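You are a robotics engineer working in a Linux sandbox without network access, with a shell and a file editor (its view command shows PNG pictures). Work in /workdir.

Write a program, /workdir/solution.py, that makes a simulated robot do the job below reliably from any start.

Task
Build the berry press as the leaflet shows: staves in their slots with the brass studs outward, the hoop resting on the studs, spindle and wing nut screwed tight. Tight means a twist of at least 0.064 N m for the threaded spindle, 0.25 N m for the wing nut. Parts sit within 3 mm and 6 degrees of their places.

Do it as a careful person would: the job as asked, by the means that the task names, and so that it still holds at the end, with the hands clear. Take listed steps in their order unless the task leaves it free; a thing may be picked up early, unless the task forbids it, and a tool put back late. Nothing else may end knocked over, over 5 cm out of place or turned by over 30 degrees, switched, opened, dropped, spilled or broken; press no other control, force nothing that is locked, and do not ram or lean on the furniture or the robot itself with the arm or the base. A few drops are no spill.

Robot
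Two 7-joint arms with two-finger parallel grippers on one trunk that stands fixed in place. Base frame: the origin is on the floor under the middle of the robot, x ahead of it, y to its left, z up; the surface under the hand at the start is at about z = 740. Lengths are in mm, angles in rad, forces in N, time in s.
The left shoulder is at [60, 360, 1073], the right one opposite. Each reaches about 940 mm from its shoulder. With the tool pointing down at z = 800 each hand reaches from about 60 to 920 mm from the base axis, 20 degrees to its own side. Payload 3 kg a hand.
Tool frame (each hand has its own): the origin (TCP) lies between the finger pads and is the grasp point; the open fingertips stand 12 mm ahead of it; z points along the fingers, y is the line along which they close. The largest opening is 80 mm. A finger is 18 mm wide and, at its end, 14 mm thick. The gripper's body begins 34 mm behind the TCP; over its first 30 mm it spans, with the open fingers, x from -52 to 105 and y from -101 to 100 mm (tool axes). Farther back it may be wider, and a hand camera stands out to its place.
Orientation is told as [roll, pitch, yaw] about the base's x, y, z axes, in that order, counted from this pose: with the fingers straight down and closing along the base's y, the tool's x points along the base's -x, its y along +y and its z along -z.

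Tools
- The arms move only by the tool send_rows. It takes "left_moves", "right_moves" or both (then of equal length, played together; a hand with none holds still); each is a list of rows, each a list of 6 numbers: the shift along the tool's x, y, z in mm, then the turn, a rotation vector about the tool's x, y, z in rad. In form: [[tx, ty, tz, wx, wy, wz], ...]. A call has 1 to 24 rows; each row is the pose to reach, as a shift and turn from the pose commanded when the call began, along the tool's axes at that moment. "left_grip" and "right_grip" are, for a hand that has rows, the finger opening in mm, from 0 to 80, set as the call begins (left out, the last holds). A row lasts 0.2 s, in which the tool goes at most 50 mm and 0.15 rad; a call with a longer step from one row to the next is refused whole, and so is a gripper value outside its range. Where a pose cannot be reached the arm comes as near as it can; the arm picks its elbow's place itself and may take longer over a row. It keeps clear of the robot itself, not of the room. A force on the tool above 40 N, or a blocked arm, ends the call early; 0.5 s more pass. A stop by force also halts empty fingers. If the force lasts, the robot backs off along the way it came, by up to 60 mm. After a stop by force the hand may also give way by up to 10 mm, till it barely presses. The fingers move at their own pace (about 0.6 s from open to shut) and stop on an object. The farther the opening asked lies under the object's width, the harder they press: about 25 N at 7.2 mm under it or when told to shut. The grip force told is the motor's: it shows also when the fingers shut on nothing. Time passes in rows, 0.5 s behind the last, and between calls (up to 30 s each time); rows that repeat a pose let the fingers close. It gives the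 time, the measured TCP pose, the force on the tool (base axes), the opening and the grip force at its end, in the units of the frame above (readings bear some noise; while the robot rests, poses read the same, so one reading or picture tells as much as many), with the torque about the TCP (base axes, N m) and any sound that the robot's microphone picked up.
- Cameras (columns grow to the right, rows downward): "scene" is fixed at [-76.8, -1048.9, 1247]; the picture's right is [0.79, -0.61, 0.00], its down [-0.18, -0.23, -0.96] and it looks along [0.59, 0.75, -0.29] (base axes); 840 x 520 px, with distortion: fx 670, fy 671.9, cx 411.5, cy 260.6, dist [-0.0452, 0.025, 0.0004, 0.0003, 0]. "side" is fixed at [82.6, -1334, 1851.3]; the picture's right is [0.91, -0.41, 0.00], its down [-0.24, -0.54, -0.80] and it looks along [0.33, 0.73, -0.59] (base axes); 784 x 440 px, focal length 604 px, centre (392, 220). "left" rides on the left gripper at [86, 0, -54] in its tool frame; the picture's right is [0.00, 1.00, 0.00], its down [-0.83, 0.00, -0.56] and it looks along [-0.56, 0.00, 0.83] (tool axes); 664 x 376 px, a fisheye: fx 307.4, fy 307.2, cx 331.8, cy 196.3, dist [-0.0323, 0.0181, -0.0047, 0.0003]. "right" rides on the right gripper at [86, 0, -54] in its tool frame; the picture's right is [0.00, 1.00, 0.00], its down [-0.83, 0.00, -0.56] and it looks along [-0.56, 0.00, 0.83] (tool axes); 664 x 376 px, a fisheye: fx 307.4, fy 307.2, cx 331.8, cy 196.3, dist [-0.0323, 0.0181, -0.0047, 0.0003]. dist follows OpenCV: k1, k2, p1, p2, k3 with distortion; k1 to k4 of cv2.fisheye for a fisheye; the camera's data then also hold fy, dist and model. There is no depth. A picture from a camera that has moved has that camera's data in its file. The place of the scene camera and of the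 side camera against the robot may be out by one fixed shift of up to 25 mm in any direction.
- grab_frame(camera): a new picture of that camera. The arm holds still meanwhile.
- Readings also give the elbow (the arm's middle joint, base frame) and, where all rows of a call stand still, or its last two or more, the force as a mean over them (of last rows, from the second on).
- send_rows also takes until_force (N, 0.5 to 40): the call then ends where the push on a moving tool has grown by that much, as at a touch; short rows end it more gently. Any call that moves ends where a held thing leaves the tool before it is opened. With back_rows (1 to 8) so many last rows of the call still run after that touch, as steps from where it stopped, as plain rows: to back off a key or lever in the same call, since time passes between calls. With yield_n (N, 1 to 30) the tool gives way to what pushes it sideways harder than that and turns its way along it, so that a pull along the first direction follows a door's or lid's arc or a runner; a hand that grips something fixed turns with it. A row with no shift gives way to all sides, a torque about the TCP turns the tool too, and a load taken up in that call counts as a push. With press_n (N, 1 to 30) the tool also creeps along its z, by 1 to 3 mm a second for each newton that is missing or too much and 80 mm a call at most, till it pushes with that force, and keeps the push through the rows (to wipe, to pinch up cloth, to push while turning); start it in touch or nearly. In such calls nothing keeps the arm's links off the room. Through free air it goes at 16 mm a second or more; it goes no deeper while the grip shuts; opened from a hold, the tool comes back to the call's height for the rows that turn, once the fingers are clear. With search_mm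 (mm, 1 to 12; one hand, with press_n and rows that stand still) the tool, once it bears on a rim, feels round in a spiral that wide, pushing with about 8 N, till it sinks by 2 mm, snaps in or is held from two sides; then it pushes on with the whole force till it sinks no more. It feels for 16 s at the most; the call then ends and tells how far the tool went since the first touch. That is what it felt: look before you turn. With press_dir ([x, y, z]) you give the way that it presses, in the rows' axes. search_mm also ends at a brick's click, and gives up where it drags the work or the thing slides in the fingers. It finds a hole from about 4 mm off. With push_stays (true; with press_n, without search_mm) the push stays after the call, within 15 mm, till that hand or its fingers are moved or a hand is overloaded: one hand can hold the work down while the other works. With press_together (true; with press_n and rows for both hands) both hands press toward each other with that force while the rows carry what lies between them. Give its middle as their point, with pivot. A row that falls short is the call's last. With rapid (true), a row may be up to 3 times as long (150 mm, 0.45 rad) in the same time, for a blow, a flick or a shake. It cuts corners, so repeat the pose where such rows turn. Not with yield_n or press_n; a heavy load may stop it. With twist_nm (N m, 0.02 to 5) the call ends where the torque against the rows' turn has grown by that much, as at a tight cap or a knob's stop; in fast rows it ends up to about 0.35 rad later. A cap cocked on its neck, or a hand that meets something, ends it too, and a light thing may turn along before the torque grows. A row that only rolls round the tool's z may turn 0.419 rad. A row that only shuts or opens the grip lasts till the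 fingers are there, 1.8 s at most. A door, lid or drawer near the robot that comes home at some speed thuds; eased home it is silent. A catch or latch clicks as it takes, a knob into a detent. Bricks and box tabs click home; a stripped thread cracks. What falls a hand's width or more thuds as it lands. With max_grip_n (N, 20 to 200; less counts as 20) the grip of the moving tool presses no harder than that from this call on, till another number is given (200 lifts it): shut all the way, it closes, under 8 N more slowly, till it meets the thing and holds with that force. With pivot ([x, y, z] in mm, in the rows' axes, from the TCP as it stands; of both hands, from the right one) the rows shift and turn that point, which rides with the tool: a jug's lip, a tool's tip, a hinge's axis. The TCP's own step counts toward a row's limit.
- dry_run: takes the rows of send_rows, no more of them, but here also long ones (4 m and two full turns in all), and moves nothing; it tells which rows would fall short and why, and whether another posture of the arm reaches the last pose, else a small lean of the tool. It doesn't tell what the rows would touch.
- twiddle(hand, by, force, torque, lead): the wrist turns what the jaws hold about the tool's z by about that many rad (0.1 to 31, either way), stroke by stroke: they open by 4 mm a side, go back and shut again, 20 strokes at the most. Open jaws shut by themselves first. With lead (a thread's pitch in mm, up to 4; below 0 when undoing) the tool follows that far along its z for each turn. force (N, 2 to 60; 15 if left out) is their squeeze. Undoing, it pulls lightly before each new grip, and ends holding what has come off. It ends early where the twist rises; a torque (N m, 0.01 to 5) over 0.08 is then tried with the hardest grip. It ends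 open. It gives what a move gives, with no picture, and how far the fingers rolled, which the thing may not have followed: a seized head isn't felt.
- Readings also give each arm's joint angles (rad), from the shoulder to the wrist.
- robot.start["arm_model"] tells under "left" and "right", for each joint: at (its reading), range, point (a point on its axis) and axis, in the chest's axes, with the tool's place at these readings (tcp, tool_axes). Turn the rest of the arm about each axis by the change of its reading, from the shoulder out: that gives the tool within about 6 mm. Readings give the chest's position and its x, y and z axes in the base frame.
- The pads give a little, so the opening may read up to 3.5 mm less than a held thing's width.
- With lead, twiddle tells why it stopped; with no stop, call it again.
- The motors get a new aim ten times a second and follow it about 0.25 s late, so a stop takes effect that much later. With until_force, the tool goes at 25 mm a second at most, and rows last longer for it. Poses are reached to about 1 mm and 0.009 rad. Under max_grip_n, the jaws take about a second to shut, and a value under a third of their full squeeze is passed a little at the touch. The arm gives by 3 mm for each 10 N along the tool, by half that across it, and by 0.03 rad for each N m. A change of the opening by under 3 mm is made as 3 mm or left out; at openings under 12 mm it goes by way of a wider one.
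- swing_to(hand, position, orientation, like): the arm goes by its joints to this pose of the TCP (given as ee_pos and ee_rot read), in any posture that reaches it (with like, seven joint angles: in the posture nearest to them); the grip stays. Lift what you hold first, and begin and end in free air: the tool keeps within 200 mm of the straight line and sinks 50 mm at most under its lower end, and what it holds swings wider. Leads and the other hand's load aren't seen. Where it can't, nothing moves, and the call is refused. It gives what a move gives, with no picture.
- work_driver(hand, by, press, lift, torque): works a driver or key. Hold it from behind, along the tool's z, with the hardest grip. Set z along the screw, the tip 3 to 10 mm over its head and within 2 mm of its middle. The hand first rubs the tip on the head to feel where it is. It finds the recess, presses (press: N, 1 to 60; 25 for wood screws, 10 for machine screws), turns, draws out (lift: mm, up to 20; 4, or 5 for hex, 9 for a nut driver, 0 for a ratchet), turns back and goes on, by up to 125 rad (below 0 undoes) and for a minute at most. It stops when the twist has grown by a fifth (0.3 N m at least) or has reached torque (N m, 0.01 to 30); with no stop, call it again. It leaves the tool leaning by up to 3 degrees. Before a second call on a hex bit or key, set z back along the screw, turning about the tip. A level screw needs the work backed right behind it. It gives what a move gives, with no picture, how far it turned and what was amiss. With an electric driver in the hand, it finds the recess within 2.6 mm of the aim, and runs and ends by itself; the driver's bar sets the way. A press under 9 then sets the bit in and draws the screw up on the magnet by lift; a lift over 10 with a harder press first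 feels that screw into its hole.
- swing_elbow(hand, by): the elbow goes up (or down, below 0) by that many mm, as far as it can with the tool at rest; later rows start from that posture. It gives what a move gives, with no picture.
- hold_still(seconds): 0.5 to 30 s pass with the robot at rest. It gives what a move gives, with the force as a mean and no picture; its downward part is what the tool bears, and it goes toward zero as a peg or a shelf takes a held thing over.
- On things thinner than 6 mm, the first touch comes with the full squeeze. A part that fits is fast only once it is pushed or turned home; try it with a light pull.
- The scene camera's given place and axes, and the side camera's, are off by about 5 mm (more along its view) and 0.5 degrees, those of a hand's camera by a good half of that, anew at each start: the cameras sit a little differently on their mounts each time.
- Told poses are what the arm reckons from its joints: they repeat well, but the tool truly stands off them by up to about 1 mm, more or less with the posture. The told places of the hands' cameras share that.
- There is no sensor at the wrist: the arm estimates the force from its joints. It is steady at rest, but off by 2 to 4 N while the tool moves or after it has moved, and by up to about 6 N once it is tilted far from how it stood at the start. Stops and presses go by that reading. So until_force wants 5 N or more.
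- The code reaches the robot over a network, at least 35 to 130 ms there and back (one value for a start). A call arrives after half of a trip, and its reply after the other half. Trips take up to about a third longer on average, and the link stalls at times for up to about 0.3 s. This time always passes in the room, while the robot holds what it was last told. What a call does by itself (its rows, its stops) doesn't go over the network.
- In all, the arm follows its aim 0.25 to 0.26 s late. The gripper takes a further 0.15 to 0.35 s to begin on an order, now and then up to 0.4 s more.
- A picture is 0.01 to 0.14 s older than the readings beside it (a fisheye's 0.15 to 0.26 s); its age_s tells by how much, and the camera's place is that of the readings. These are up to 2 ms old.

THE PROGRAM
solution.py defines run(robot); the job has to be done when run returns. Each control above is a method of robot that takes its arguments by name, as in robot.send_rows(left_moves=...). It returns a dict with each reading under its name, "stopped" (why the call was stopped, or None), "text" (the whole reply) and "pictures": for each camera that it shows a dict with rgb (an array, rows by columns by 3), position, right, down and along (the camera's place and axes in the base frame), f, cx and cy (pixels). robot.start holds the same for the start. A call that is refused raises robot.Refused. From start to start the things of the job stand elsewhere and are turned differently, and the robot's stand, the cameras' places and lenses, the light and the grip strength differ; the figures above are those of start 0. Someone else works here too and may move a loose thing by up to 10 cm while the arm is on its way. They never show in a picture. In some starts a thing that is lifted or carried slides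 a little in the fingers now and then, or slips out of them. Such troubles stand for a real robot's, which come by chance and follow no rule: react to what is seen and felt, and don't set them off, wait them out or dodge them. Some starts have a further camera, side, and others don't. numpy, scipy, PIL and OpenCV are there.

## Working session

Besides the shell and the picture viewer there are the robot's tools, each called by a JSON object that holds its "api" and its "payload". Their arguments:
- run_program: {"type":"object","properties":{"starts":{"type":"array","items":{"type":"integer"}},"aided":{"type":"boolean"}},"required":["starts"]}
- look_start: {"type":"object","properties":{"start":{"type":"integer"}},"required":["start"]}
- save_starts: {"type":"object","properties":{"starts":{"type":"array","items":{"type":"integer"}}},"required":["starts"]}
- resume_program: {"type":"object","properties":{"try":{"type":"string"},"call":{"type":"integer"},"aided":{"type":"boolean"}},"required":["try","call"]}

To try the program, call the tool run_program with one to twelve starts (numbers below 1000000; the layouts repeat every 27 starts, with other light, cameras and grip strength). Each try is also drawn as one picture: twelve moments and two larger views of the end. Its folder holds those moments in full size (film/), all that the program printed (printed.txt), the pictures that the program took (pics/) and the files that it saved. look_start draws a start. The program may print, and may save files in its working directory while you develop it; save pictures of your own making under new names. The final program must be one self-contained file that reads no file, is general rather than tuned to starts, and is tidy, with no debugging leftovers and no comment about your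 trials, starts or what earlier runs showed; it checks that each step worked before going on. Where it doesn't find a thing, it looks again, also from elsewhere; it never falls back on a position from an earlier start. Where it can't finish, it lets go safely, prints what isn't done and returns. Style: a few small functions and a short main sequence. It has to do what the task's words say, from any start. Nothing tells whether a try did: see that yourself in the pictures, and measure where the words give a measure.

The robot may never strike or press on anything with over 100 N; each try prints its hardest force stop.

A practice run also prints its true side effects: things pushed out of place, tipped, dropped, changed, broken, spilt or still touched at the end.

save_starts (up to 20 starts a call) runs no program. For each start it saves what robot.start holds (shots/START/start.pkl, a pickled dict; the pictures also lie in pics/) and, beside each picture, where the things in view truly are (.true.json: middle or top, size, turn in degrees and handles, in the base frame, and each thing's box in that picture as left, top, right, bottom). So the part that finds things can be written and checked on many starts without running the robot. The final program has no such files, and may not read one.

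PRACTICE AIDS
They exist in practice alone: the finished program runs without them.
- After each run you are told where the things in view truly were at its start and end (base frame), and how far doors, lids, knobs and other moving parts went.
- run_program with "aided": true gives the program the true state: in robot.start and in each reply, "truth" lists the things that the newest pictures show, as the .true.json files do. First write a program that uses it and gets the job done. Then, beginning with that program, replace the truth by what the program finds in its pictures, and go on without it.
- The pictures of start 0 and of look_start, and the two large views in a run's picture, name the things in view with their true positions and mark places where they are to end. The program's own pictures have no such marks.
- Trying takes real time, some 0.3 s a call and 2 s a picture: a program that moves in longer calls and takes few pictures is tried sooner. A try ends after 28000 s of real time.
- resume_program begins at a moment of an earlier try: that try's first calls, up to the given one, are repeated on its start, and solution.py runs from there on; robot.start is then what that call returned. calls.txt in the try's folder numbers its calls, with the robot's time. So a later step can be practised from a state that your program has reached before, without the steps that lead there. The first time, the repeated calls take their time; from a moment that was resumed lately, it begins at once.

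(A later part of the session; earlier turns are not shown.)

```bash
cd /workdir; cat src/e_scene.py
```

```text
# ---------------------------------------------------------------- where things are

LOOSE = (3, 3, 2, 0.08, 0.08, 0.1)
LEVEL = (2, 2, 0.7, 0, 0, 0.05)
SURVEY = (-100, -265), (70, -265), (-90, 265), (70, 265), (-130, -430), (100, -430), (-130, -60), (120, -90), (-110, 430), (100, 90)


class Stuck(Exception):
    pass


class Thing:
    """The place is None while it is not known; the misses are tool poses at which gripping it failed."""

    def __init__(self, kind, place=None):
        self.kind, self.place, self.misses = kind, place, []


def known(things):
    return [thing for thing in things if thing.place is not None]


def middle_of(kind, place):
    return moved(place, kind.shape.middle)


def wobbles(kind, place, tip=0.2):
    """A pose, and the same turned and tipped a little about the thing's middle."""
    middle = middle_of(kind, place)
    tips = [STILL] + [about(middle, (tip * np.cos(a), tip * np.sin(a), 0)) for a in around(8) if tip]
    turns = (0, -0.06, 0.06, -0.12, 0.12) if len(kind.rests) > 1 else (0,)
    return [tipped @ about(middle, (0, 0, angle)) @ place for tipped in tips for angle in turns]


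def leanings(place):
    """Poses of a stave that keeps its foot where it was, but leans."""
    return [place @ pose((0, 0, 4), (x, y, 0)) for x in np.arange(-1, 1.01, 0.08) for y in (-0.45, -0.22, 0, 0.22, 0.45)]


def convinces(kind, seen):
    """The coils of the spring show as stripes rather than as an outline."""
    return seen.agreement > 0.5 or kind is SPRING and seen.score > 0.36


def merit(seen):
    return seen.score * seen.agreement


def unrolled(kind, place):
    """A round thing that lies on its side, told with its y level."""
    if kind not in (SPRING, SPINDLE, SPACER) or abs(place[2, 2]) > 0.95:
        return place
    return place @ turn(z=np.arctan2(-place[2, 1], -place[2, 0]))


def way_round(views, kind, seen):
    """A stave's outline is much the same from either face and either end: tries which way round the pictures bear out."""
    if kind is not STAVE:
        return seen
    fits = [refine(views, kind.shape, seen.place @ twin, LOOSE) for twin in spun(2, STILL, flip(100))]
    evidence = [(agreement - 0.35) * sum(len(view.visible(kind.shape, inv(view.camera) @ place)) for view in views) for agreement, place in fits]
    best = np.argmax(np.add(evidence, (3, 0, 0, 0)))
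    return Sighting(seen.score, *fits[best]) if best else seen


def triangulate(views, view, kind, guess):
    """Of the poses that look much like the guess in one picture, those that suit all pictures best."""
    middle, along = middle_of(kind, guess), guess[:3, 2 if abs(guess[2, 2]) < 0.7 else 0]
    ray = unit(middle - view.camera[:3, 3])
    across = unit(np.cross(ray, along))
    shifts = np.array(list(itertools.product(range(-99, 31, 3), range(-24, 25, 8), (-1.5, 0, 1.5)))) @ [ray, np.cross(across, ray), across]
    tilts, rolls = {STAVE.name: (8, 5), SPINDLE.name: (7, 0), SPRING.name: (0, 0)}.get(kind.name, (4, 2))
    found = []
    for tilt, twist, roll in itertools.product(range(-tilts, tilts + 1), (-1, 0, 1), range(-rolls, rolls + 1)):
        place = about(middle, 0.05 * twist * ray) @ about(middle, 0.14 * tilt * across) @ about(middle, 0.29 * roll * along) @ guess
        scores = sum(view.rate(kind.shape, place, shifts) for view in views)
        found.append((scores.max(), pose(shifts[scores.argmax()]) @ place))
    return [place for _, place in sorted(found, key=lambda pair: -pair[0])[:3]]


class Scene:
    def __init__(self, robot):
        self.hands = Hand(robot, "left"), Hand(robot, "right")
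        self.bench, self.pan = None, Thing(PAN)
        self.things, self.fitted = [self.pan], []

    def add(self, kind, place=None):
        self.things.append(Thing(kind, place))
        return self.things[-1]

    def besides(self, *left_out):
        return [(thing.kind.shape, thing.place) for thing in known(self.things) if thing not in left_out]

    def around(self, thing):
        return [(BENCH, self.bench), *self.besides(thing)]

    def in_press(self, place):
        return norm((place - self.pan.place)[:2, 3]) < 80

    def floors(self, points, margin=0):
        """The height of the table or the bench under points, which are given in the bench's axes."""
        return np.max([z * (BENCH.distance(points * (1, 1, 0) + (0, 0, z - 4)) < -margin) for z in (19.3, 10)], 0)

    def grounded(self, view, kind, place):
        """Slides a guess along the line of sight till it rests on what lies under it."""
        ray = middle_of(kind, place) - view.camera[:3, 3]
        for _ in range(2):
            points = moved(inv(self.bench) @ place, kind.shape.points[::3])
            place = pose(ray * (self.floors(points, 3) - points[:, 2]).max() / min(ray[2], -1)) @ place
        return place

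    def flat(self, kind, place):
        """The nearest pose in which a thing rests flat on the table or the bench."""
        up = place[:3, :3] @ max((rest[2, :3] for rest in kind.rests), key=lambda up: up @ place[2, :3])
        axis = np.cross(up, [0, 0, 1])
        place = about(middle_of(kind, place), unit(axis) * np.arctan2(norm(axis), up[2])) @ place
        points = moved(inv(self.bench) @ place, kind.shape.points)
        return shift(z=np.percentile(self.floors(points), 70) - points[:, 2].min()) @ place

    def locate(self, view, kind, guess, reach):
        """Finds a loose thing near a guess: flat on its support, unless it is known to lie higher or clearly shows tipped."""
        flat, places = self.flat(kind, guess), wobbles(kind, guess)
        if differ(guess, flat, 20, 0.5):
            return view.settle(kind.shape, [guess], 5, LOOSE)
        level = view.settle(kind.shape, wobbles(kind, flat, 0), reach, LEVEL)
        if kind is SPRING:
            return level
        tipped = view.settle(kind.shape, [guess] + [self.grounded(view, kind, place) for place in places], reach, LOOSE)
        return tipped if tipped.agreement > level.agreement + 0.08 else level

    def declutter(self, view):
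        """Takes the edges of all that is known out of a picture's edginess."""
        view.behind(self.besides())
        for shape, place in [(shape, view.scan(shape, [place], reach)[0][1])
                             for (shape, place), reach in zip([(TABLE_FRONT, self.bench), *self.around(None)], [16] + [5] * 30)]:
            view.discount(shape, place)
        return view

    def search(self, view, thing):
        """Seeks a thing wherever the picture shows edges of its colour that nothing known accounts for."""
        kind = thing.kind
        view.behind([], [(OFF_TABLE, self.bench), *self.besides(thing)])
        strange = view.edginess.max(0) * (view.depth == view.field.max()) * cv2.dilate(view.likeness(kind.shape.colour), np.ones((5, 5)))
        likely = cv2.dilate(cv2.blur(strange, (25, 25)), np.ones((60, 60))) * (view.field > 0)
        spots = [self.bench @ shift(x, y, 10) for x in range(TABLE_EDGE + 10, 200, 64) for y in range(-512, 513, 64)]
        spots = [(view.at(likely, spot[:3, 3]), spot) for spot in spots if norm((spot - view.camera)[:3, 3]) < 480]
        spots = [spot for chance, spot in sorted(spots, key=lambda pair: -pair[0])[:2000 // len(kind.rests)] if chance > 0.1]
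        guesses = view.scan(kind.shape, [spot @ rest for spot in spots for rest in kind.rests], 32)[:5]
        found = [self.locate(view, kind, self.grounded(view, kind, guess), 7) for _, guess in guesses]
        return max(found, key=merit, default=Sighting(0, 0, None))

    def note(self, thing, place):
        for fitted in self.fitted if thing is self.pan else ():
            fitted.place = place @ inv(thing.place) @ fitted.place
        thing.place = unrolled(thing.kind, place)

    def follow(self, view, thing):
        """Corrects a thing's pose from a picture. Tells whether it still is about where it was."""
        kind = thing.kind
        view.behind(self.around(thing))
        if kind not in (PAN, SPINDLE, STAVE):
            seen = self.locate(view, kind, thing.place, 12)
        elif thing.place[2, 2] > 0.998:
            seen = way_round([view], kind, view.settle(kind.shape, [thing.place], 12, LEVEL))
        else:
            seen = view.settle(kind.shape, [thing.place], 5, LOOSE)
        if convinces(kind, seen):
            self.note(thing, seen.place)
        return convinces(kind, seen)

    def sees_pan(self, view):
        return len(view.behind(self.around(self.pan)).visible(PAN.shape, inv(view.camera) @ self.pan.place)) > 115

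    def route(self, hand, start, target, load):
        """Poses that lead up, across and down, over everything on the way."""
        points = np.vstack([gripper(80).points, moved(load.hold, load.thing.kind.shape.points)]) if load else gripper(80).points
        way = [start] + hand.path(start, target)
        hang = max(-(points @ row[2, :3]).min() for row in way)
        tops = [moved(place, shape.points)[:, 2].max() for shape, place in self.besides(load and load.thing)
                if min(norm((row - place)[:2, 3]) for row in way) < 190]
        height = max(tops + [self.bench[2, 3] + 90]) + 15 + hang
        return [at_height(tool, max(height, tool[2, 3])) for tool in (start, target)] + [target]

    def park(self, hand):
        if norm((hand.aim - hand.home)[:3, 3]) > 20:
            hand.move(*self.route(hand, hand.aim, hand.home, hand.load))

    def go(self, hand, target, grip=None):
        """Takes a hand to a pose, after the other one has made room. Tells why that was cut short, if it was."""
        self.park(self.hands[hand is self.hands[0]])
        if not differ(hand.aim, target, 20, 0.15):
            return hand.move(target, grip=grip)
        up, *onward = self.route(hand, hand.aim, target, hand.load)
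        return hand.move(up) or hand.move(*onward, grip=grip)

    def look_at(self, point, height=255):
        """Takes a picture of a point of the table with the hand that has it easier."""
        hand = min(self.hands, key=lambda hand: norm(point - hand.shoulder))
        way = (point - hand.shoulder)[:2]
        x, y = hand.shoulder[:2] + unit(way) * np.clip(norm(way) - 50, 400, 740)
        self.go(hand, shift(x, y, self.bench[2, 3] + height) @ turn(z=np.arctan2(way[1], way[0])) @ DOWN, grip=80)
        return hand.look()

    def nearby(self, views, thing, place):
        """Guesses for a thing that has shifted or tipped a little from a pose."""
        kind = thing.kind
        places = leanings(place) if kind is STAVE else wobbles(kind, place, 0.2 * (kind is not SPRING))
        return [place] + [guess for view in views for _, guess in view.behind(self.around(thing)).scan(kind.shape, places, 16)[:2]]

    def fallen(self, views, thing, place):
        """Guesses for a thing that has fallen over near a pose, maybe onto something."""
        kind, (x, y, _) = thing.kind, middle_of(thing.kind, place)
        spots = [shift(x + dx, y + dy, self.bench[2, 3] + 22) for dx in (-60, 0, 60) for dy in (-60, 0, 60)]
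        found = [(*view.behind([]).scan(kind.shape, [spot @ rest for rest in kind.rests], 30)[0], view) for view in views for spot in spots]
        views = [view.behind(self.around(thing)) for view in views]
        return [place for _, guess, view in sorted(found, key=lambda entry: -entry[0])[:6] for place in triangulate(views, view, kind, guess)]

    def confirm(self, thing, place):
        """Looks at a place from three sides. Tells whether the thing is there or near by, and if so notes its pose."""
        kind, middle, thing.place = thing.kind, middle_of(thing.kind, place), None
        height = np.clip(2 * (middle[2] - self.bench[2, 3]) + 100, 215, 300)
        views = [self.declutter(self.look_at(middle + (0, side, 0), height)) for side in (0, 70, -70)]
        score, agreement = {STAVE.name: (0.33, 0.62), SPINDLE.name: (0.28, 0.55), SPRING.name: (0.35, 0.3)}.get(kind.name, (0.45, 0.5))
        for guessing in self.nearby, self.fallen:
            fits = [refine(views, kind.shape, guess, LEVEL if kind is SPRING else (4, 4, 4, 0.1, 0.1, 0.1)) for guess in guessing(views, thing, place)]
            found = [Sighting(np.mean([view.rate(kind.shape, at, np.zeros((1, 3))) for view in views]), share, at) for share, at in fits]
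            seen = way_round(views, kind, max(found, key=merit))
            if seen.score > score and seen.agreement > agreement:
                self.note(thing, seen.place)
                return True
        return False

    def find(self, things):
        """Looks at one part of the table after another till all the things are found."""
        doubts = []
        for x, y in SURVEY:
            missing = [thing for thing in things if thing.place is None]
            view = missing and self.declutter(self.look_at(moved(self.bench, np.array([x, y, 0]))))
            for thing in missing:
                score, agreement, place = self.search(view, thing)
                if score > 0.52 and agreement > 0.53 and thing.kind not in (STAVE, SPINDLE):
                    self.note(thing, place)
                elif score > 0.36 and agreement > 0.4 and all(other is not thing or differ(place, doubt, 30, PI) for other, doubt in doubts):
                    doubts.append((thing, place))
                    self.confirm(thing, place)
        for thing in things:
            if thing.place is None:
                raise Stuck(f"the {thing.kind.name} is nowhere to be seen")

    def find_again(self, thing, *places):
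        """For a thing that does not show where it should: tries the likely places. Failing that, it has no place for now."""
        if thing is self.pan:
            return self.find_pan(thing.place[:3, 3])
        any(self.confirm(thing, place) for place in places)

    def check_near(self, place):
        """Sees whether the loose things round a place have been knocked."""
        near = [thing for thing in known(self.things[1:]) if thing not in self.fitted and norm((thing.place - place)[:2, 3]) < 115]
        view = near and self.look_at(place[:3, 3])
        for thing in near:
            before = thing.place
            if not self.follow(view, thing) and not self.confirm(thing, before):
                thing.place = before

    def measure_mount(self, hand):
        """Finds how a camera sits on its hand from where it sees the finger pads."""
        view = hand.look()
        shape = pads(hand.opening)
        guess = view.scan(shape, [view.tool @ shift(z=z) for z in range(-16, 17)], 16, axes=view.tool)[0][1]
        agreement, place = refine([view], shape, guess, (3, 3, 3, 0.005, 0.005, 0.005), view.camera)
        if agreement < 0.6:
            raise Stuck(f"the {hand.side} camera does not show the fingers")
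        hand.mount = inv(place) @ view.camera
        view.camera = view.tool @ hand.mount
        return view

    def find_bench(self, hand):
        """Finds the two boards, and measures their colour as this hand's camera shows it."""
        for x, y in ((600, 280), (660, 150), (600, 400)):
            hand.move(at_height(hand.home, hand.aim[2, 3]), pose(hand.shoulder * (1, 0, 1) + (x, hand.sign * (360 - y), -50)) @ DOWN)
            view = hand.look().behind([])
            guesses = [shift(x, y, 740) @ turn(z=angle) for x in (680, 780) for y in range(-200, 201, 100)
                       for angle in np.arange(-0.15, 0.16, 0.03)]
            guess = view.scan(BENCH, guesses, 50)[0][1]
            agreement, place = refine([view], BENCH, guess, (5, 5, 3, 0, 0, 0.03), windows=(8, 5, 3, 2, 1.5))
            if agreement > 0.5:
                self.bench = place
                shades = view.at(view.light, moved(place, BENCH.core))[view.at(view.depth, moved(place, BENCH.core)) > 1000]
                hand.tint = np.median(shades / shades[:, 1:2], 0)
                return
        raise Stuck("the boards are nowhere to be seen")

    def find_pan(self, point):
        """Finds the pan: first its middle, then its slots, then which way the spout points."""
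        spout = SPOUT.at[:3, 3] + np.outer(range(6, 26), SPOUT.at[:3, 2])
        for offset in ((-60, 0, 0), (-60, 90, 0), (-60, -90, 0), (-170, 0, 0)):
            view = self.look_at(point + offset)
            if self.fitted and self.follow(view, self.pan):
                return
            guesses = [self.bench @ shift(x, y) for x in range(-170, 200, 60) for y in range(-180, 181, 60)]
            middle = view.behind(self.besides(self.pan, *self.fitted)).scan(PAN.shape, guesses, 30)[0][1]
            score, _, place = view.settle(PAN.shape, [middle @ twist for twist in spun(12, span=PI / 5)], 4, LEVEL)
            grey = lambda place: view.at(view.likeness(GREY), moved(place, spout)).mean()
            unturned = lambda place: place[:3, 0] @ self.pan.place[:3, 0] if self.fitted else 0
            place = max((place @ twist for twist in spun(10)),
                        key=lambda place: grey(place) - max(grey(place @ shift(y=side)) for side in (14, -14)) + unturned(place))
            contents = [(thing.kind.shape, place @ inv(self.pan.place) @ thing.place) for thing in self.fitted]
            agreement, place = refine([view.behind(self.besides(self.pan, *self.fitted) + contents)], PAN.shape, place, LEVEL)
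            if agreement > 0.6 and score > (0.3 if self.fitted else 0.5):
                return self.note(self.pan, place)
        raise Stuck("the pan is nowhere to be seen")

    def calibrate(self, hand, own_pads):
        """Sets a camera's mount exactly: seen from three sides, the pan has to come out in one place."""
        views = []
        for yaw in (0.3, -0.9, -2.1):
            self.go(hand, pose(self.pan.place[:3, 3] + (0, 0, 190)) @ turn(z=hand.sign * yaw) @ shift(-45) @ DOWN, grip=80)
            views.append(hand.look())
            if not self.follow(views[-1], self.pan):
                return False
        camera = lambda x: inv(hand.mount @ pose(x[:3], x[3:6]))
        pan = lambda x: self.pan.place @ pose(x[6:9], x[9:])
        x, _ = fit([(own_pads, pads(80), camera)] + [(view, PAN.shape, lambda x, view=view: camera(x) @ inv(view.tool) @ pan(x)) for view in views],
                   (2, 2, 2, 0.005, 0.005, 0.005, 2, 2, 2, 0, 0, 0.02))
        hand.mount, self.pan.place = inv(camera(x)), pan(x)
        return True
```

```bash
cd /workdir; cat src/f_plan.py src/g_work.py
```

```text
# ---------------------------------------------------------------- choosing grips

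Plan = collections.namedtuple("Plan", "cost hand thing grip goal")
PLAY = 14
HOVER = shift(z=-50)


def floor_gap(scene, tool, opening):
    points = moved(inv(scene.bench) @ tool, gripper(opening).points)
    return min(BENCH.distance(points).min(), TABLE_AND_LEAFLET.distance(points).min())


def room(scene, hand, tool, opening, thing):
    """How far gripper and wrist stay from everything but that thing."""
    near = [(shape, place) for shape, place in scene.besides(thing) if norm((place - tool)[:3, 3]) < 380]
    wrist = hand.posture(tool)[0]
    wrist_gaps = [shape.distance(moved(inv(place), wrist)) - 68 for shape, place in near + [(TABLE_AND_LEAFLET, scene.bench)]]
    return min(gap(gripper(opening), tool, near), *wrist_gaps)


def crowding(scene, hand, tool, opening, thing):
    """What it costs to have the hand there: zero if it is well clear, infinite if it would bump into something."""
    floor = floor_gap(scene, tool, opening)
    free = room(scene, hand, tool, opening, thing) if floor > -4 else 0
    return np.inf if free < 0.8 else 4 * max(0, 1 - free / 14) ** 2 + 0.5 * max(0, 1 - floor) ** 2


def grasping(scene, hand, thing, grip):
    """What it costs to close in on a thing; infinite if the hand or the closing fingers would meet something else."""
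    tool = thing.place @ grip.tool
    cost = crowding(scene, hand, tool, grip.width + PLAY, thing)
    if cost == np.inf:
        return cost
    return max(cost, crowding(scene, hand, tool, grip.width, thing)) + crowding(scene, hand, tool @ HOVER, grip.width + PLAY, thing)


def dragging(scene, hand, grip, goal):
    """What it costs to slide the pan to a goal; it runs straight only if it trails behind the hand."""
    start, pan = scene.pan.place @ grip.tool, scene.pan.place
    aside = norm(unit((start - pan)[:2, 3]) - unit((goal - pan)[:2, 3]))
    return 5 * aside + max(crowding(scene, hand, tool, grip.width + PLAY, scene.pan) for tool in hand.path(start, goal @ grip.tool, 25))


def best_plan(scene, things, goals):
    """The cheapest way to take one of the things to one of the goals, or None."""
    options = []
    for hand, thing in itertools.product(scene.hands, known(things)):
        for number, grip in enumerate(thing.kind.grips):
            tool = thing.place @ grip.tool
            cost = grip.cost + hand.strain(tool) + norm((hand.aim - tool)[:3, :3]) / 8 + 5 * sum(not differ(tool, miss, 8, 0.2) for miss in thing.misses)
            if cost < np.inf:
                options += [(cost + hand.strain(goal @ grip.tool), hand, thing, number, goal) for goal in goals
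                            if grip.cost < MAKESHIFT or not scene.in_press(goal)]
    taking = functools.cache(lambda hand, thing, number: grasping(scene, hand, thing, thing.kind.grips[number]))
    best = Plan(np.inf, *[None] * 4)
    for cost, hand, thing, number, goal in sorted(options, key=lambda option: option[0]):
        grip = thing.kind.grips[number]
        if cost >= best.cost:
            break
        if cost + taking(hand, thing, number) < best.cost:
            corners = scene.route(hand, thing.place @ grip.tool, goal @ grip.tool, Load(thing, inv(grip.tool), grip.width, None))[:2]
            cost += taking(hand, thing, number) + sum(hand.strain(corner) for corner in corners) / 4
            if cost < best.cost:
                cost += dragging(scene, hand, grip, goal) if thing is scene.pan else crowding(scene, hand, goal @ grip.tool, grip.width + PLAY, thing)
                best = min(best, Plan(cost, hand, thing, grip, goal), key=lambda plan: plan.cost)
    return best if best.hand else None


def stands_free(scene, thing, place):
    """Whether a thing would stand there safely, wholly on one surface and clear of everything else."""
    points = moved(inv(scene.bench) @ place, thing.kind.shape.points)
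    floor = points[:, 2].min()
    under = BENCH.distance(points * (1, 1, 0) + (0, 0, 5))
    even = under.max() < -3 if floor > 5 else under.min() > 8
    return (even and floor < 15 and points[:, 2].max() < 130 and BENCH.distance(points + (0, 0, 9)).min() > 8
            and gap(thing.kind.shape, place, scene.besides(thing)) > 20)


def free_stands(scene, thing, attitude):
    """For one spot after another, the handiest first: the poses in which a thing could rest there, turned any way."""
    spots = [scene.bench @ shift(x, y) for x in range(-140, 121, 40) for y in range(-480, 481, 40)]
    reach = lambda spot: min(norm((spot[:3, 3] - hand.shoulder)[:2]) for hand in scene.hands)
    for spot in sorted(spots, key=lambda spot: norm((spot - thing.place)[:2, 3]) + 2 * max(0, reach(spot) - 640)):
        yield [stand for twist in spun(12) if stands_free(scene, thing, stand := scene.flat(thing.kind, spot @ twist @ attitude))]


def stopovers(scene, thing, goals):
    """Poses at some free spot that a hand can take a thing to, and from which one can take it on to a goal, or else stand it up."""
    kind, as_it_lies = thing.kind, pose(-middle_of(thing.kind, thing.place)) @ thing.place
    if not any(hand.strain(thing.place @ grip.tool) < np.inf and grasping(scene, hand, thing, grip) < np.inf
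               for hand in scene.hands for grip in kind.grips):
        return []
    for attitude, direct in ((STILL, True), (as_it_lies, True), (as_it_lies, False)):
        for stands in free_stands(scene, thing, attitude):
            if best_plan(scene, [thing], stands):
                onward = goals if direct else [scene.flat(kind, pose(middle_of(kind, stands[0])) @ twist) for twist in spun(12)]
                stands = [stand for stand in stands if best_plan(scene, [Thing(kind, stand)], onward)]
                if best_plan(scene, [thing], stands):
                    return stands
    return []


def work_place(scene):
    """Where the pan is best within reach of both hands and can be drawn to without touching anything; None if that gains little."""
    start, others = scene.pan.place, scene.besides(scene.pan)

    def stretch(spot):
        left, right = [norm((spot[:3, 3] - hand.shoulder)[:2]) for hand in scene.hands]
        return max(left + 50, right) + abs(moved(inv(scene.bench), spot[:3, 3])[1]) / 4

    spots = [scene.bench @ shift(x, y) for x in range(TABLE_EDGE + 85, 100, 12) for y in range(-36, 37, 12)]
    for spot in sorted([spot for spot in spots if stretch(spot) < stretch(start) - 30], key=stretch):
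        way = (spot - start)[:3, 3] * (1, 1, 0)
        if all(gap(PAN.shape, pose(way * share) @ start, others) > margin for share, margin in ((1, 18), (0.8, 12), (0.6, 10), (0.4, 6), (0.2, 3))):
            return pose(way) @ start


# ---------------------------------------------------------------- taking and fitting

Seat = collections.namedtuple("Seat", "place entry")
SINK = 4


def take(scene, things, goals):
    """Grips one of the things in a way that suits one of the goals. Gives the plan, or None if no grip suits."""
    for _ in range(8):
        plan = best_plan(scene, things, goals)
        if plan is None:
            return None
        _, hand, thing, grip, _ = plan
        opening, expected = grip.width + PLAY, thing.place @ grip.tool
        scene.go(hand, expected @ HOVER, grip=opening)
        if not scene.follow(hand.look(), thing):
            thing.misses.append(expected)
            scene.find_again(thing, thing.place)
            continue
        tool = thing.place @ grip.tool
        if differ(expected, tool, 10, 0.25) or hand.strain(tool) + grasping(scene, hand, thing, grip) == np.inf:
            continue
        tool = shift(z=max(0, 1 - floor_gap(scene, tool, opening))) @ tool
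        hand.move(tool @ shift(z=-25)) or hand.move(tool, pace=4, until_force=10)
        if not differ(hand.tool, tool, 3, 0.05):
            x, _, z, _, pitch, _ = as_row(inv(hand.tool) @ thing.place @ grip.tool)
            hand.set_fingers(0)
            if hand.holds(grip.width):
                hand.load = Load(thing, pose((x, 0, z), (0, pitch, 0)) @ inv(grip.tool), grip.width, thing.place)
                return plan
            hand.set_fingers(opening)
        thing.misses.append(tool)
        hand.move(tool @ HOVER)
    return None


def check_hold(scene, hand):
    """Sees how the load sits between the fingers now: as before, slid down a little, or shifted and tipped."""
    view, (thing, hold, _, _) = hand.look().behind(scene.besides(hand.load.thing)), hand.load
    shape, place, axes = thing.kind.shape, view.tool @ hold, view.tool @ turn(x=PI / 2)
    if thing.kind is not SPRING and len(view.visible(shape, inv(view.camera) @ place)) >= 12:
        tries = [view.settle(shape, [place], 0, (0.4, 0.7, 0.3, 0.005, 0.005, 0.01), axes),
                 view.settle(shape, [shift(z=-z) @ place for z in range(2, 16)], 0, (0.5, 1, 0.3, 0.005, 0.005, 0.015), axes),
                 view.settle(shape, [view.tool @ turn(y=angle) @ hold for angle in np.arange(-0.6, 0.61, 0.03)], 12,
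                             (2, 2, 0.3, 0.005, 0.005, 0.05), axes)]
        place = tries[np.argmax([seen.agreement - doubt for seen, doubt in zip(tries, (0, 0.06, 0.14))])].place
    thing.place, hand.load = place, hand.load._replace(hold=inv(view.tool) @ place)
    return view


def release(hand):
    """Opens the fingers. Tells whether the load was still between them."""
    (thing, hold, width, _), hand.load = hand.load, None
    held, thing.place = hand.holds(width), hand.tool @ hold
    hand.set_fingers(width + PLAY)
    return held


def recover(scene, thing, origin):
    """Seeks a thing that has slipped out: under where it was last held, and where it came from."""
    below = scene.flat(thing.kind, thing.place)
    scene.find_again(thing, *([below, origin] if norm((below - origin)[:2, 3]) > 50 else [origin]))
    scene.check_near(origin)


def set_down(scene, hand, place):
    """Puts the load gently at a free place."""
    thing, _, width, origin = hand.load
    tool_at = lambda height: shift(z=height) @ place @ inv(hand.load.hold)
    scene.go(hand, tool_at(40))
    if hand.holds(width):
        check_hold(scene, hand)
        hand.move(tool_at(40))
        hand.move(tool_at(12), until_force=8) or hand.move(tool_at(-1), pace=2, until_force=6)
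    held = release(hand)
    hand.move(hand.aim @ HOVER)
    if not held:
        recover(scene, thing, origin)


def put_aside(scene, hand):
    """Gets rid of a load that was not fitted: back where it came from, but a stave onto a free spot."""
    thing, hold, width, origin = hand.load
    stands = itertools.chain.from_iterable(free_stands(scene, thing, STILL) if thing.kind is STAVE else ())
    easy = lambda tool: hand.strain(tool) < 3 and crowding(scene, hand, tool, width + PLAY, thing) < 1
    set_down(scene, hand, next((stand for stand in stands if easy(stand @ inv(hold))), origin))


def fetch(scene, things, goals):
    """Takes one of the things for one of the goals, first any that is in the press. If no grip serves both, it is set down elsewhere first."""
    for _ in range(6):
        choice = [thing for thing in known(things) if scene.in_press(thing.place)] or known(things)
        if plan := take(scene, choice, goals):
            return plan
        choice = sorted(known(choice), key=lambda thing: abs(thing.place[2, 2]))
        if any(plan := take(scene, [thing], stopovers(scene, thing, goals)) for thing in choice):
            set_down(scene, plan.hand, plan.goal)
            continue
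        for thing in known(choice):
            scene.find_again(thing, thing.place)
        scene.find(things)
    raise Stuck(f"no hand can get at the {things[0].kind.name}")


def lowest(scene, hand, tool_at, height):
    """How near to its place the hand can bring its load before it would touch the press."""
    free = lambda height: room(scene, hand, tool_at(height), hand.load.width + PLAY, hand.load.thing)
    while height > 0:
        step = min(height, max(0.5, free(height) - 1.5))
        if free(height - step) < 1.5:
            break
        height -= step
    return height


def probe(hand, start, travel):
    """Feels its way down from start. Tells whether the load got in, rather than bearing on a rim."""
    hand.steer(start, hand.load.hold[:3, 3])
    top, first = hand.aim, min(travel, 18)
    hand.move(shift(z=-first) @ top, pace=2, until_force=8)
    if start[2, 3] - hand.tool[2, 3] < first - 2:
        return False
    if travel > first:
        hand.move(shift(z=-travel) @ top, until_force=8)
    return True


def lower(scene, hand, goal, seat):
    """Sets the load on its guide and takes it down as far as the hand can follow. Tells whether the hand may open."""
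    thing, _, width, _ = hand.load
    twin = inv(scene.pan.place @ shift(z=seat.entry - SINK) @ seat.place) @ goal
    tool_at = lambda height: scene.pan.place @ shift(z=height) @ seat.place @ twin @ inv(hand.load.hold)
    scene.go(hand, scene.route(hand, hand.aim, tool_at(0), hand.load)[1])
    offsets = [(0, 0), (-1, 0), (1, 0), (0, 0), (-2, 0), (2, 0), (0, -1), (0, 1), (-3, 0), (3, 0)]
    blocked = 0
    for _ in range(16):
        if not hand.holds(width):
            return True
        view = check_hold(scene, hand)
        if not offsets or blocked > 2 or scene.sees_pan(view) and not scene.follow(view, scene.pan):
            return False
        near = tool_at(seat.entry + 9)
        if differ(view.tool, near, 6, 0.08):
            above = at_height(near, max(near[2, 3], hand.aim[2, 3]))
            blocked += bool(hand.move(above, above) or hand.move(near, until_force=8))
            continue
        aside = pose(np.dot(offsets.pop(0), [unit(np.cross(near[:3, 1], [0, 0, 1])), near[:3, 1]]))
        if probe(hand, aside @ tool_at(seat.entry + 4), seat.entry + 4 - lowest(scene, hand, tool_at, seat.entry)):
            if thing.kind is not STAVE or not hand.holds(width):
                return True
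            check_hold(scene, hand)
            if norm((thing.place - scene.pan.place @ seat.place)[:2, 3]) < 4.5:
                return True
        hand.move(at_height(hand.aim, near[2, 3]))
    return False


def inspect(scene, hand, thing, seat):
    """Looks at the press from above. Tells whether the thing sits in its place, and if so notes that."""
    for yaw in (0, 0.9 if hand.wound < 0 else -0.9):
        tool = pose((scene.pan.place @ seat.place)[:3, 3]) @ turn(z=swing_and_yaw(hand.aim)[1] + yaw) @ DOWN
        tool = at_height(tool, scene.pan.place[2, 3] + 240)
        hand.move(at_height(hand.aim, max(tool[2, 3], hand.aim[2, 3])), tool)
        view = hand.look()
        scene.follow(view, scene.pan)
        targets = [scene.pan.place @ seat.place @ twist for twist in spun(48 if thing.kind is NUT else 1, span=PI)]
        seen = view.behind(scene.besides(thing)).settle(thing.kind.shape, targets, 0, (0.7, 0.7, 1.5, 0.02, 0.02, 0.04))
        seen = way_round([view], thing.kind, seen)
        target = min(targets, key=lambda place: norm(place - seen.place))
        if seen.agreement > 0.52 and not differ(target, seen.place, 3, 0.09):
            thing.place = target
            return True
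    return False


def fit_part(scene, things, seat):
    """Takes one of the things and puts it in its place in the press."""
    for _ in range(7):
        goal = scene.pan.place @ shift(z=seat.entry - SINK) @ seat.place
        _, hand, thing, _, goal = fetch(scene, things, [goal @ twin for twin in things[0].kind.twins])
        origin = thing.place
        if not lower(scene, hand, goal, seat):
            put_aside(scene, hand)
            scene.find_pan(scene.pan.place[:3, 3])
            draw_pan_near(scene)
            continue
        held = release(hand)
        if norm((thing.place - goal)[:2, 3]) < 30 and inspect(scene, hand, thing, seat):
            scene.fitted.append(thing)
            return thing
        scene.find_again(thing, thing.place) if held else recover(scene, thing, origin)
    raise Stuck(f"the {things[0].kind.name} does not stay in its place")


def draw_pan_near(scene):
    """Slides the pan by its rim to where both hands can work on it."""
    for _ in range(3):
        goal = work_place(scene)
        if goal is None or not (plan := take(scene, [scene.pan], [goal])):
            return
        hand, hold = plan.hand, plan.hand.load.hold
        hand.move(pose((goal - scene.pan.place)[:3, 3] * (1, 1, 0)) @ hand.aim, pace=12)
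        scene.note(scene.pan, hand.tool @ hold)
        hand.load = None
        hand.set_fingers(plan.grip.width + PLAY)
        scene.find_pan(scene.pan.place[:3, 3])


# ---------------------------------------------------------------- screwing

LEAD = 1.75
SPINDLE_TWIST, NUT_TWIST = 0.1, 0.45


def straddle(scene, thing):
    """Puts open fingers round a thing that stands on its thread."""
    options = [(hand, thing.place @ grip.tool, grip) for hand in scene.hands for grip in thing.kind.grips if grip.cost == 0]
    hand, tool, grip = min(options, key=lambda option: option[0].strain(option[1]) + norm(option[0].aim - option[1]) / 100)
    scene.go(hand, tool @ shift(z=-30), grip=grip.width + PLAY)
    hand.steer(tool @ shift(z=-22), np.zeros(3))
    hand.move(hand.aim @ shift(z=22), until_force=10)
    return hand, grip


def twirl(hand, grip):
    """Screws in the round spindle. Tells whether it got tight."""
    for _ in range(4):
        stopped = hand.read(hand.robot.twiddle(hand=hand.side, by=31, force=30, lead=LEAD, torque=SPINDLE_TWIST))["stopped"]
        hand.aim = hand.tool
        if stopped:
            return "torque asked for" in stopped
    return False


def half_turns(hand, grip):
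    """Screws down the wing nut by its wing tips, half a turn at a time. Tells whether it got tight."""
    for _ in range(18):
        hand.set_fingers(0)
        if not hand.holds(grip.width):
            return False
        if stopped := hand.send(rolled(hand.aim, hand.wound + 1.4, 0.3), twist_nm=NUT_TWIST):
            return "torque" in stopped
        lower_down = hand.aim @ shift(z=LEAD / 2)
        hand.send([lower_down] * 4 + rolled(lower_down, -PI, 0.4), grip=grip.width + PLAY)
    return False


def screw(scene, thing, turning, seat):
    """Turns a thing that stands on its thread till it is tight and all the way down."""
    for _ in range(3):
        hand, grip = straddle(scene, thing)
        tight = turning(hand, grip)
        hand.set_fingers(grip.width + PLAY)
        thing.place = hand.tool @ inv(grip.tool)
        if inspect(scene, hand, thing, seat) and tight:
            return
    raise Stuck(f"the {thing.kind.name} is not screwed tight")


# ---------------------------------------------------------------- the job

TOP = 190.5


def on_spindle(height):
    return Seat(shift(z=height), TOP - height)


STEPS = [(SPINDLE, Seat(shift(z=29.3), 4.1)), (STRAINER, on_spindle(33.4)), (SPRING, on_spindle(55.4)),
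         *[(STAVE, Seat(slot, 18.2)) for slot in SLOTS[::2] + SLOTS[1::2]], (HOOP, Seat(shift(z=113), 21)), (PLATE, on_spindle(111.4)),
         (SPACER, on_spindle(141.4)), (SPACER, on_spindle(157.4)), (WASHER, on_spindle(173.4)), (NUT, on_spindle(TOP - 2.5))]


def survey(scene):
    """Finds the boards, the pan and all the parts. Gives each camera's picture of its own fingers."""
    for hand in scene.hands:
        hand.move(at_height(hand.aim, hand.home[2, 3]), hand.home, grip=80)
    pads_seen = [scene.measure_mount(hand) for hand in scene.hands]
    for hand in scene.hands:
        scene.find_bench(hand)
        hand.move(hand.home)
    scene.add(SPINDLE, scene.bench @ SOCKET)
    for place in RACK:
        scene.add(STAVE, scene.bench @ place)
    scene.find_pan(moved(scene.bench, np.array([80, 0, 0])))
    scene.find([scene.add(kind) for kind in (PLATE, STRAINER, SPACER, SPACER, WASHER, NUT, SPRING, HOOP)])
    return pads_seen


def prepare(scene):
    """Finds everything, draws the pan within reach and sets the cameras by it."""
    for hand, own_pads in zip(scene.hands, survey(scene)):
        for _ in range(3):
            draw_pan_near(scene)
            if scene.calibrate(hand, own_pads):
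                break
            scene.find_pan(scene.pan.place[:3, 3])


def build(scene):
    """Fits the parts in the leaflet's order."""
    for kind, seat in STEPS[len(scene.fitted):]:
        thing = fit_part(scene, [thing for thing in scene.things if thing.kind is kind and thing not in scene.fitted], seat)
        if kind is SPINDLE:
            screw(scene, thing, twirl, Seat(shift(z=22.5), 0))
        if kind is NUT:
            screw(scene, thing, half_turns, on_spindle(177.4))


def run(robot):
    scene = Scene(robot)
    try:
        prepare(scene)
        build(scene)
    except (Stuck, robot.Refused) as trouble:
        left = collections.Counter(kind.name for kind, _ in STEPS[len(scene.fitted):])
        print(f"Not finished: {trouble}. Still to fit:", ", ".join(f"{count} x {name}" for name, count in left.items()) or "nothing")
    for hand in scene.hands if scene.bench is not None else ():
        if hand.load:
            put_aside(scene, hand)
        scene.park(hand)
```

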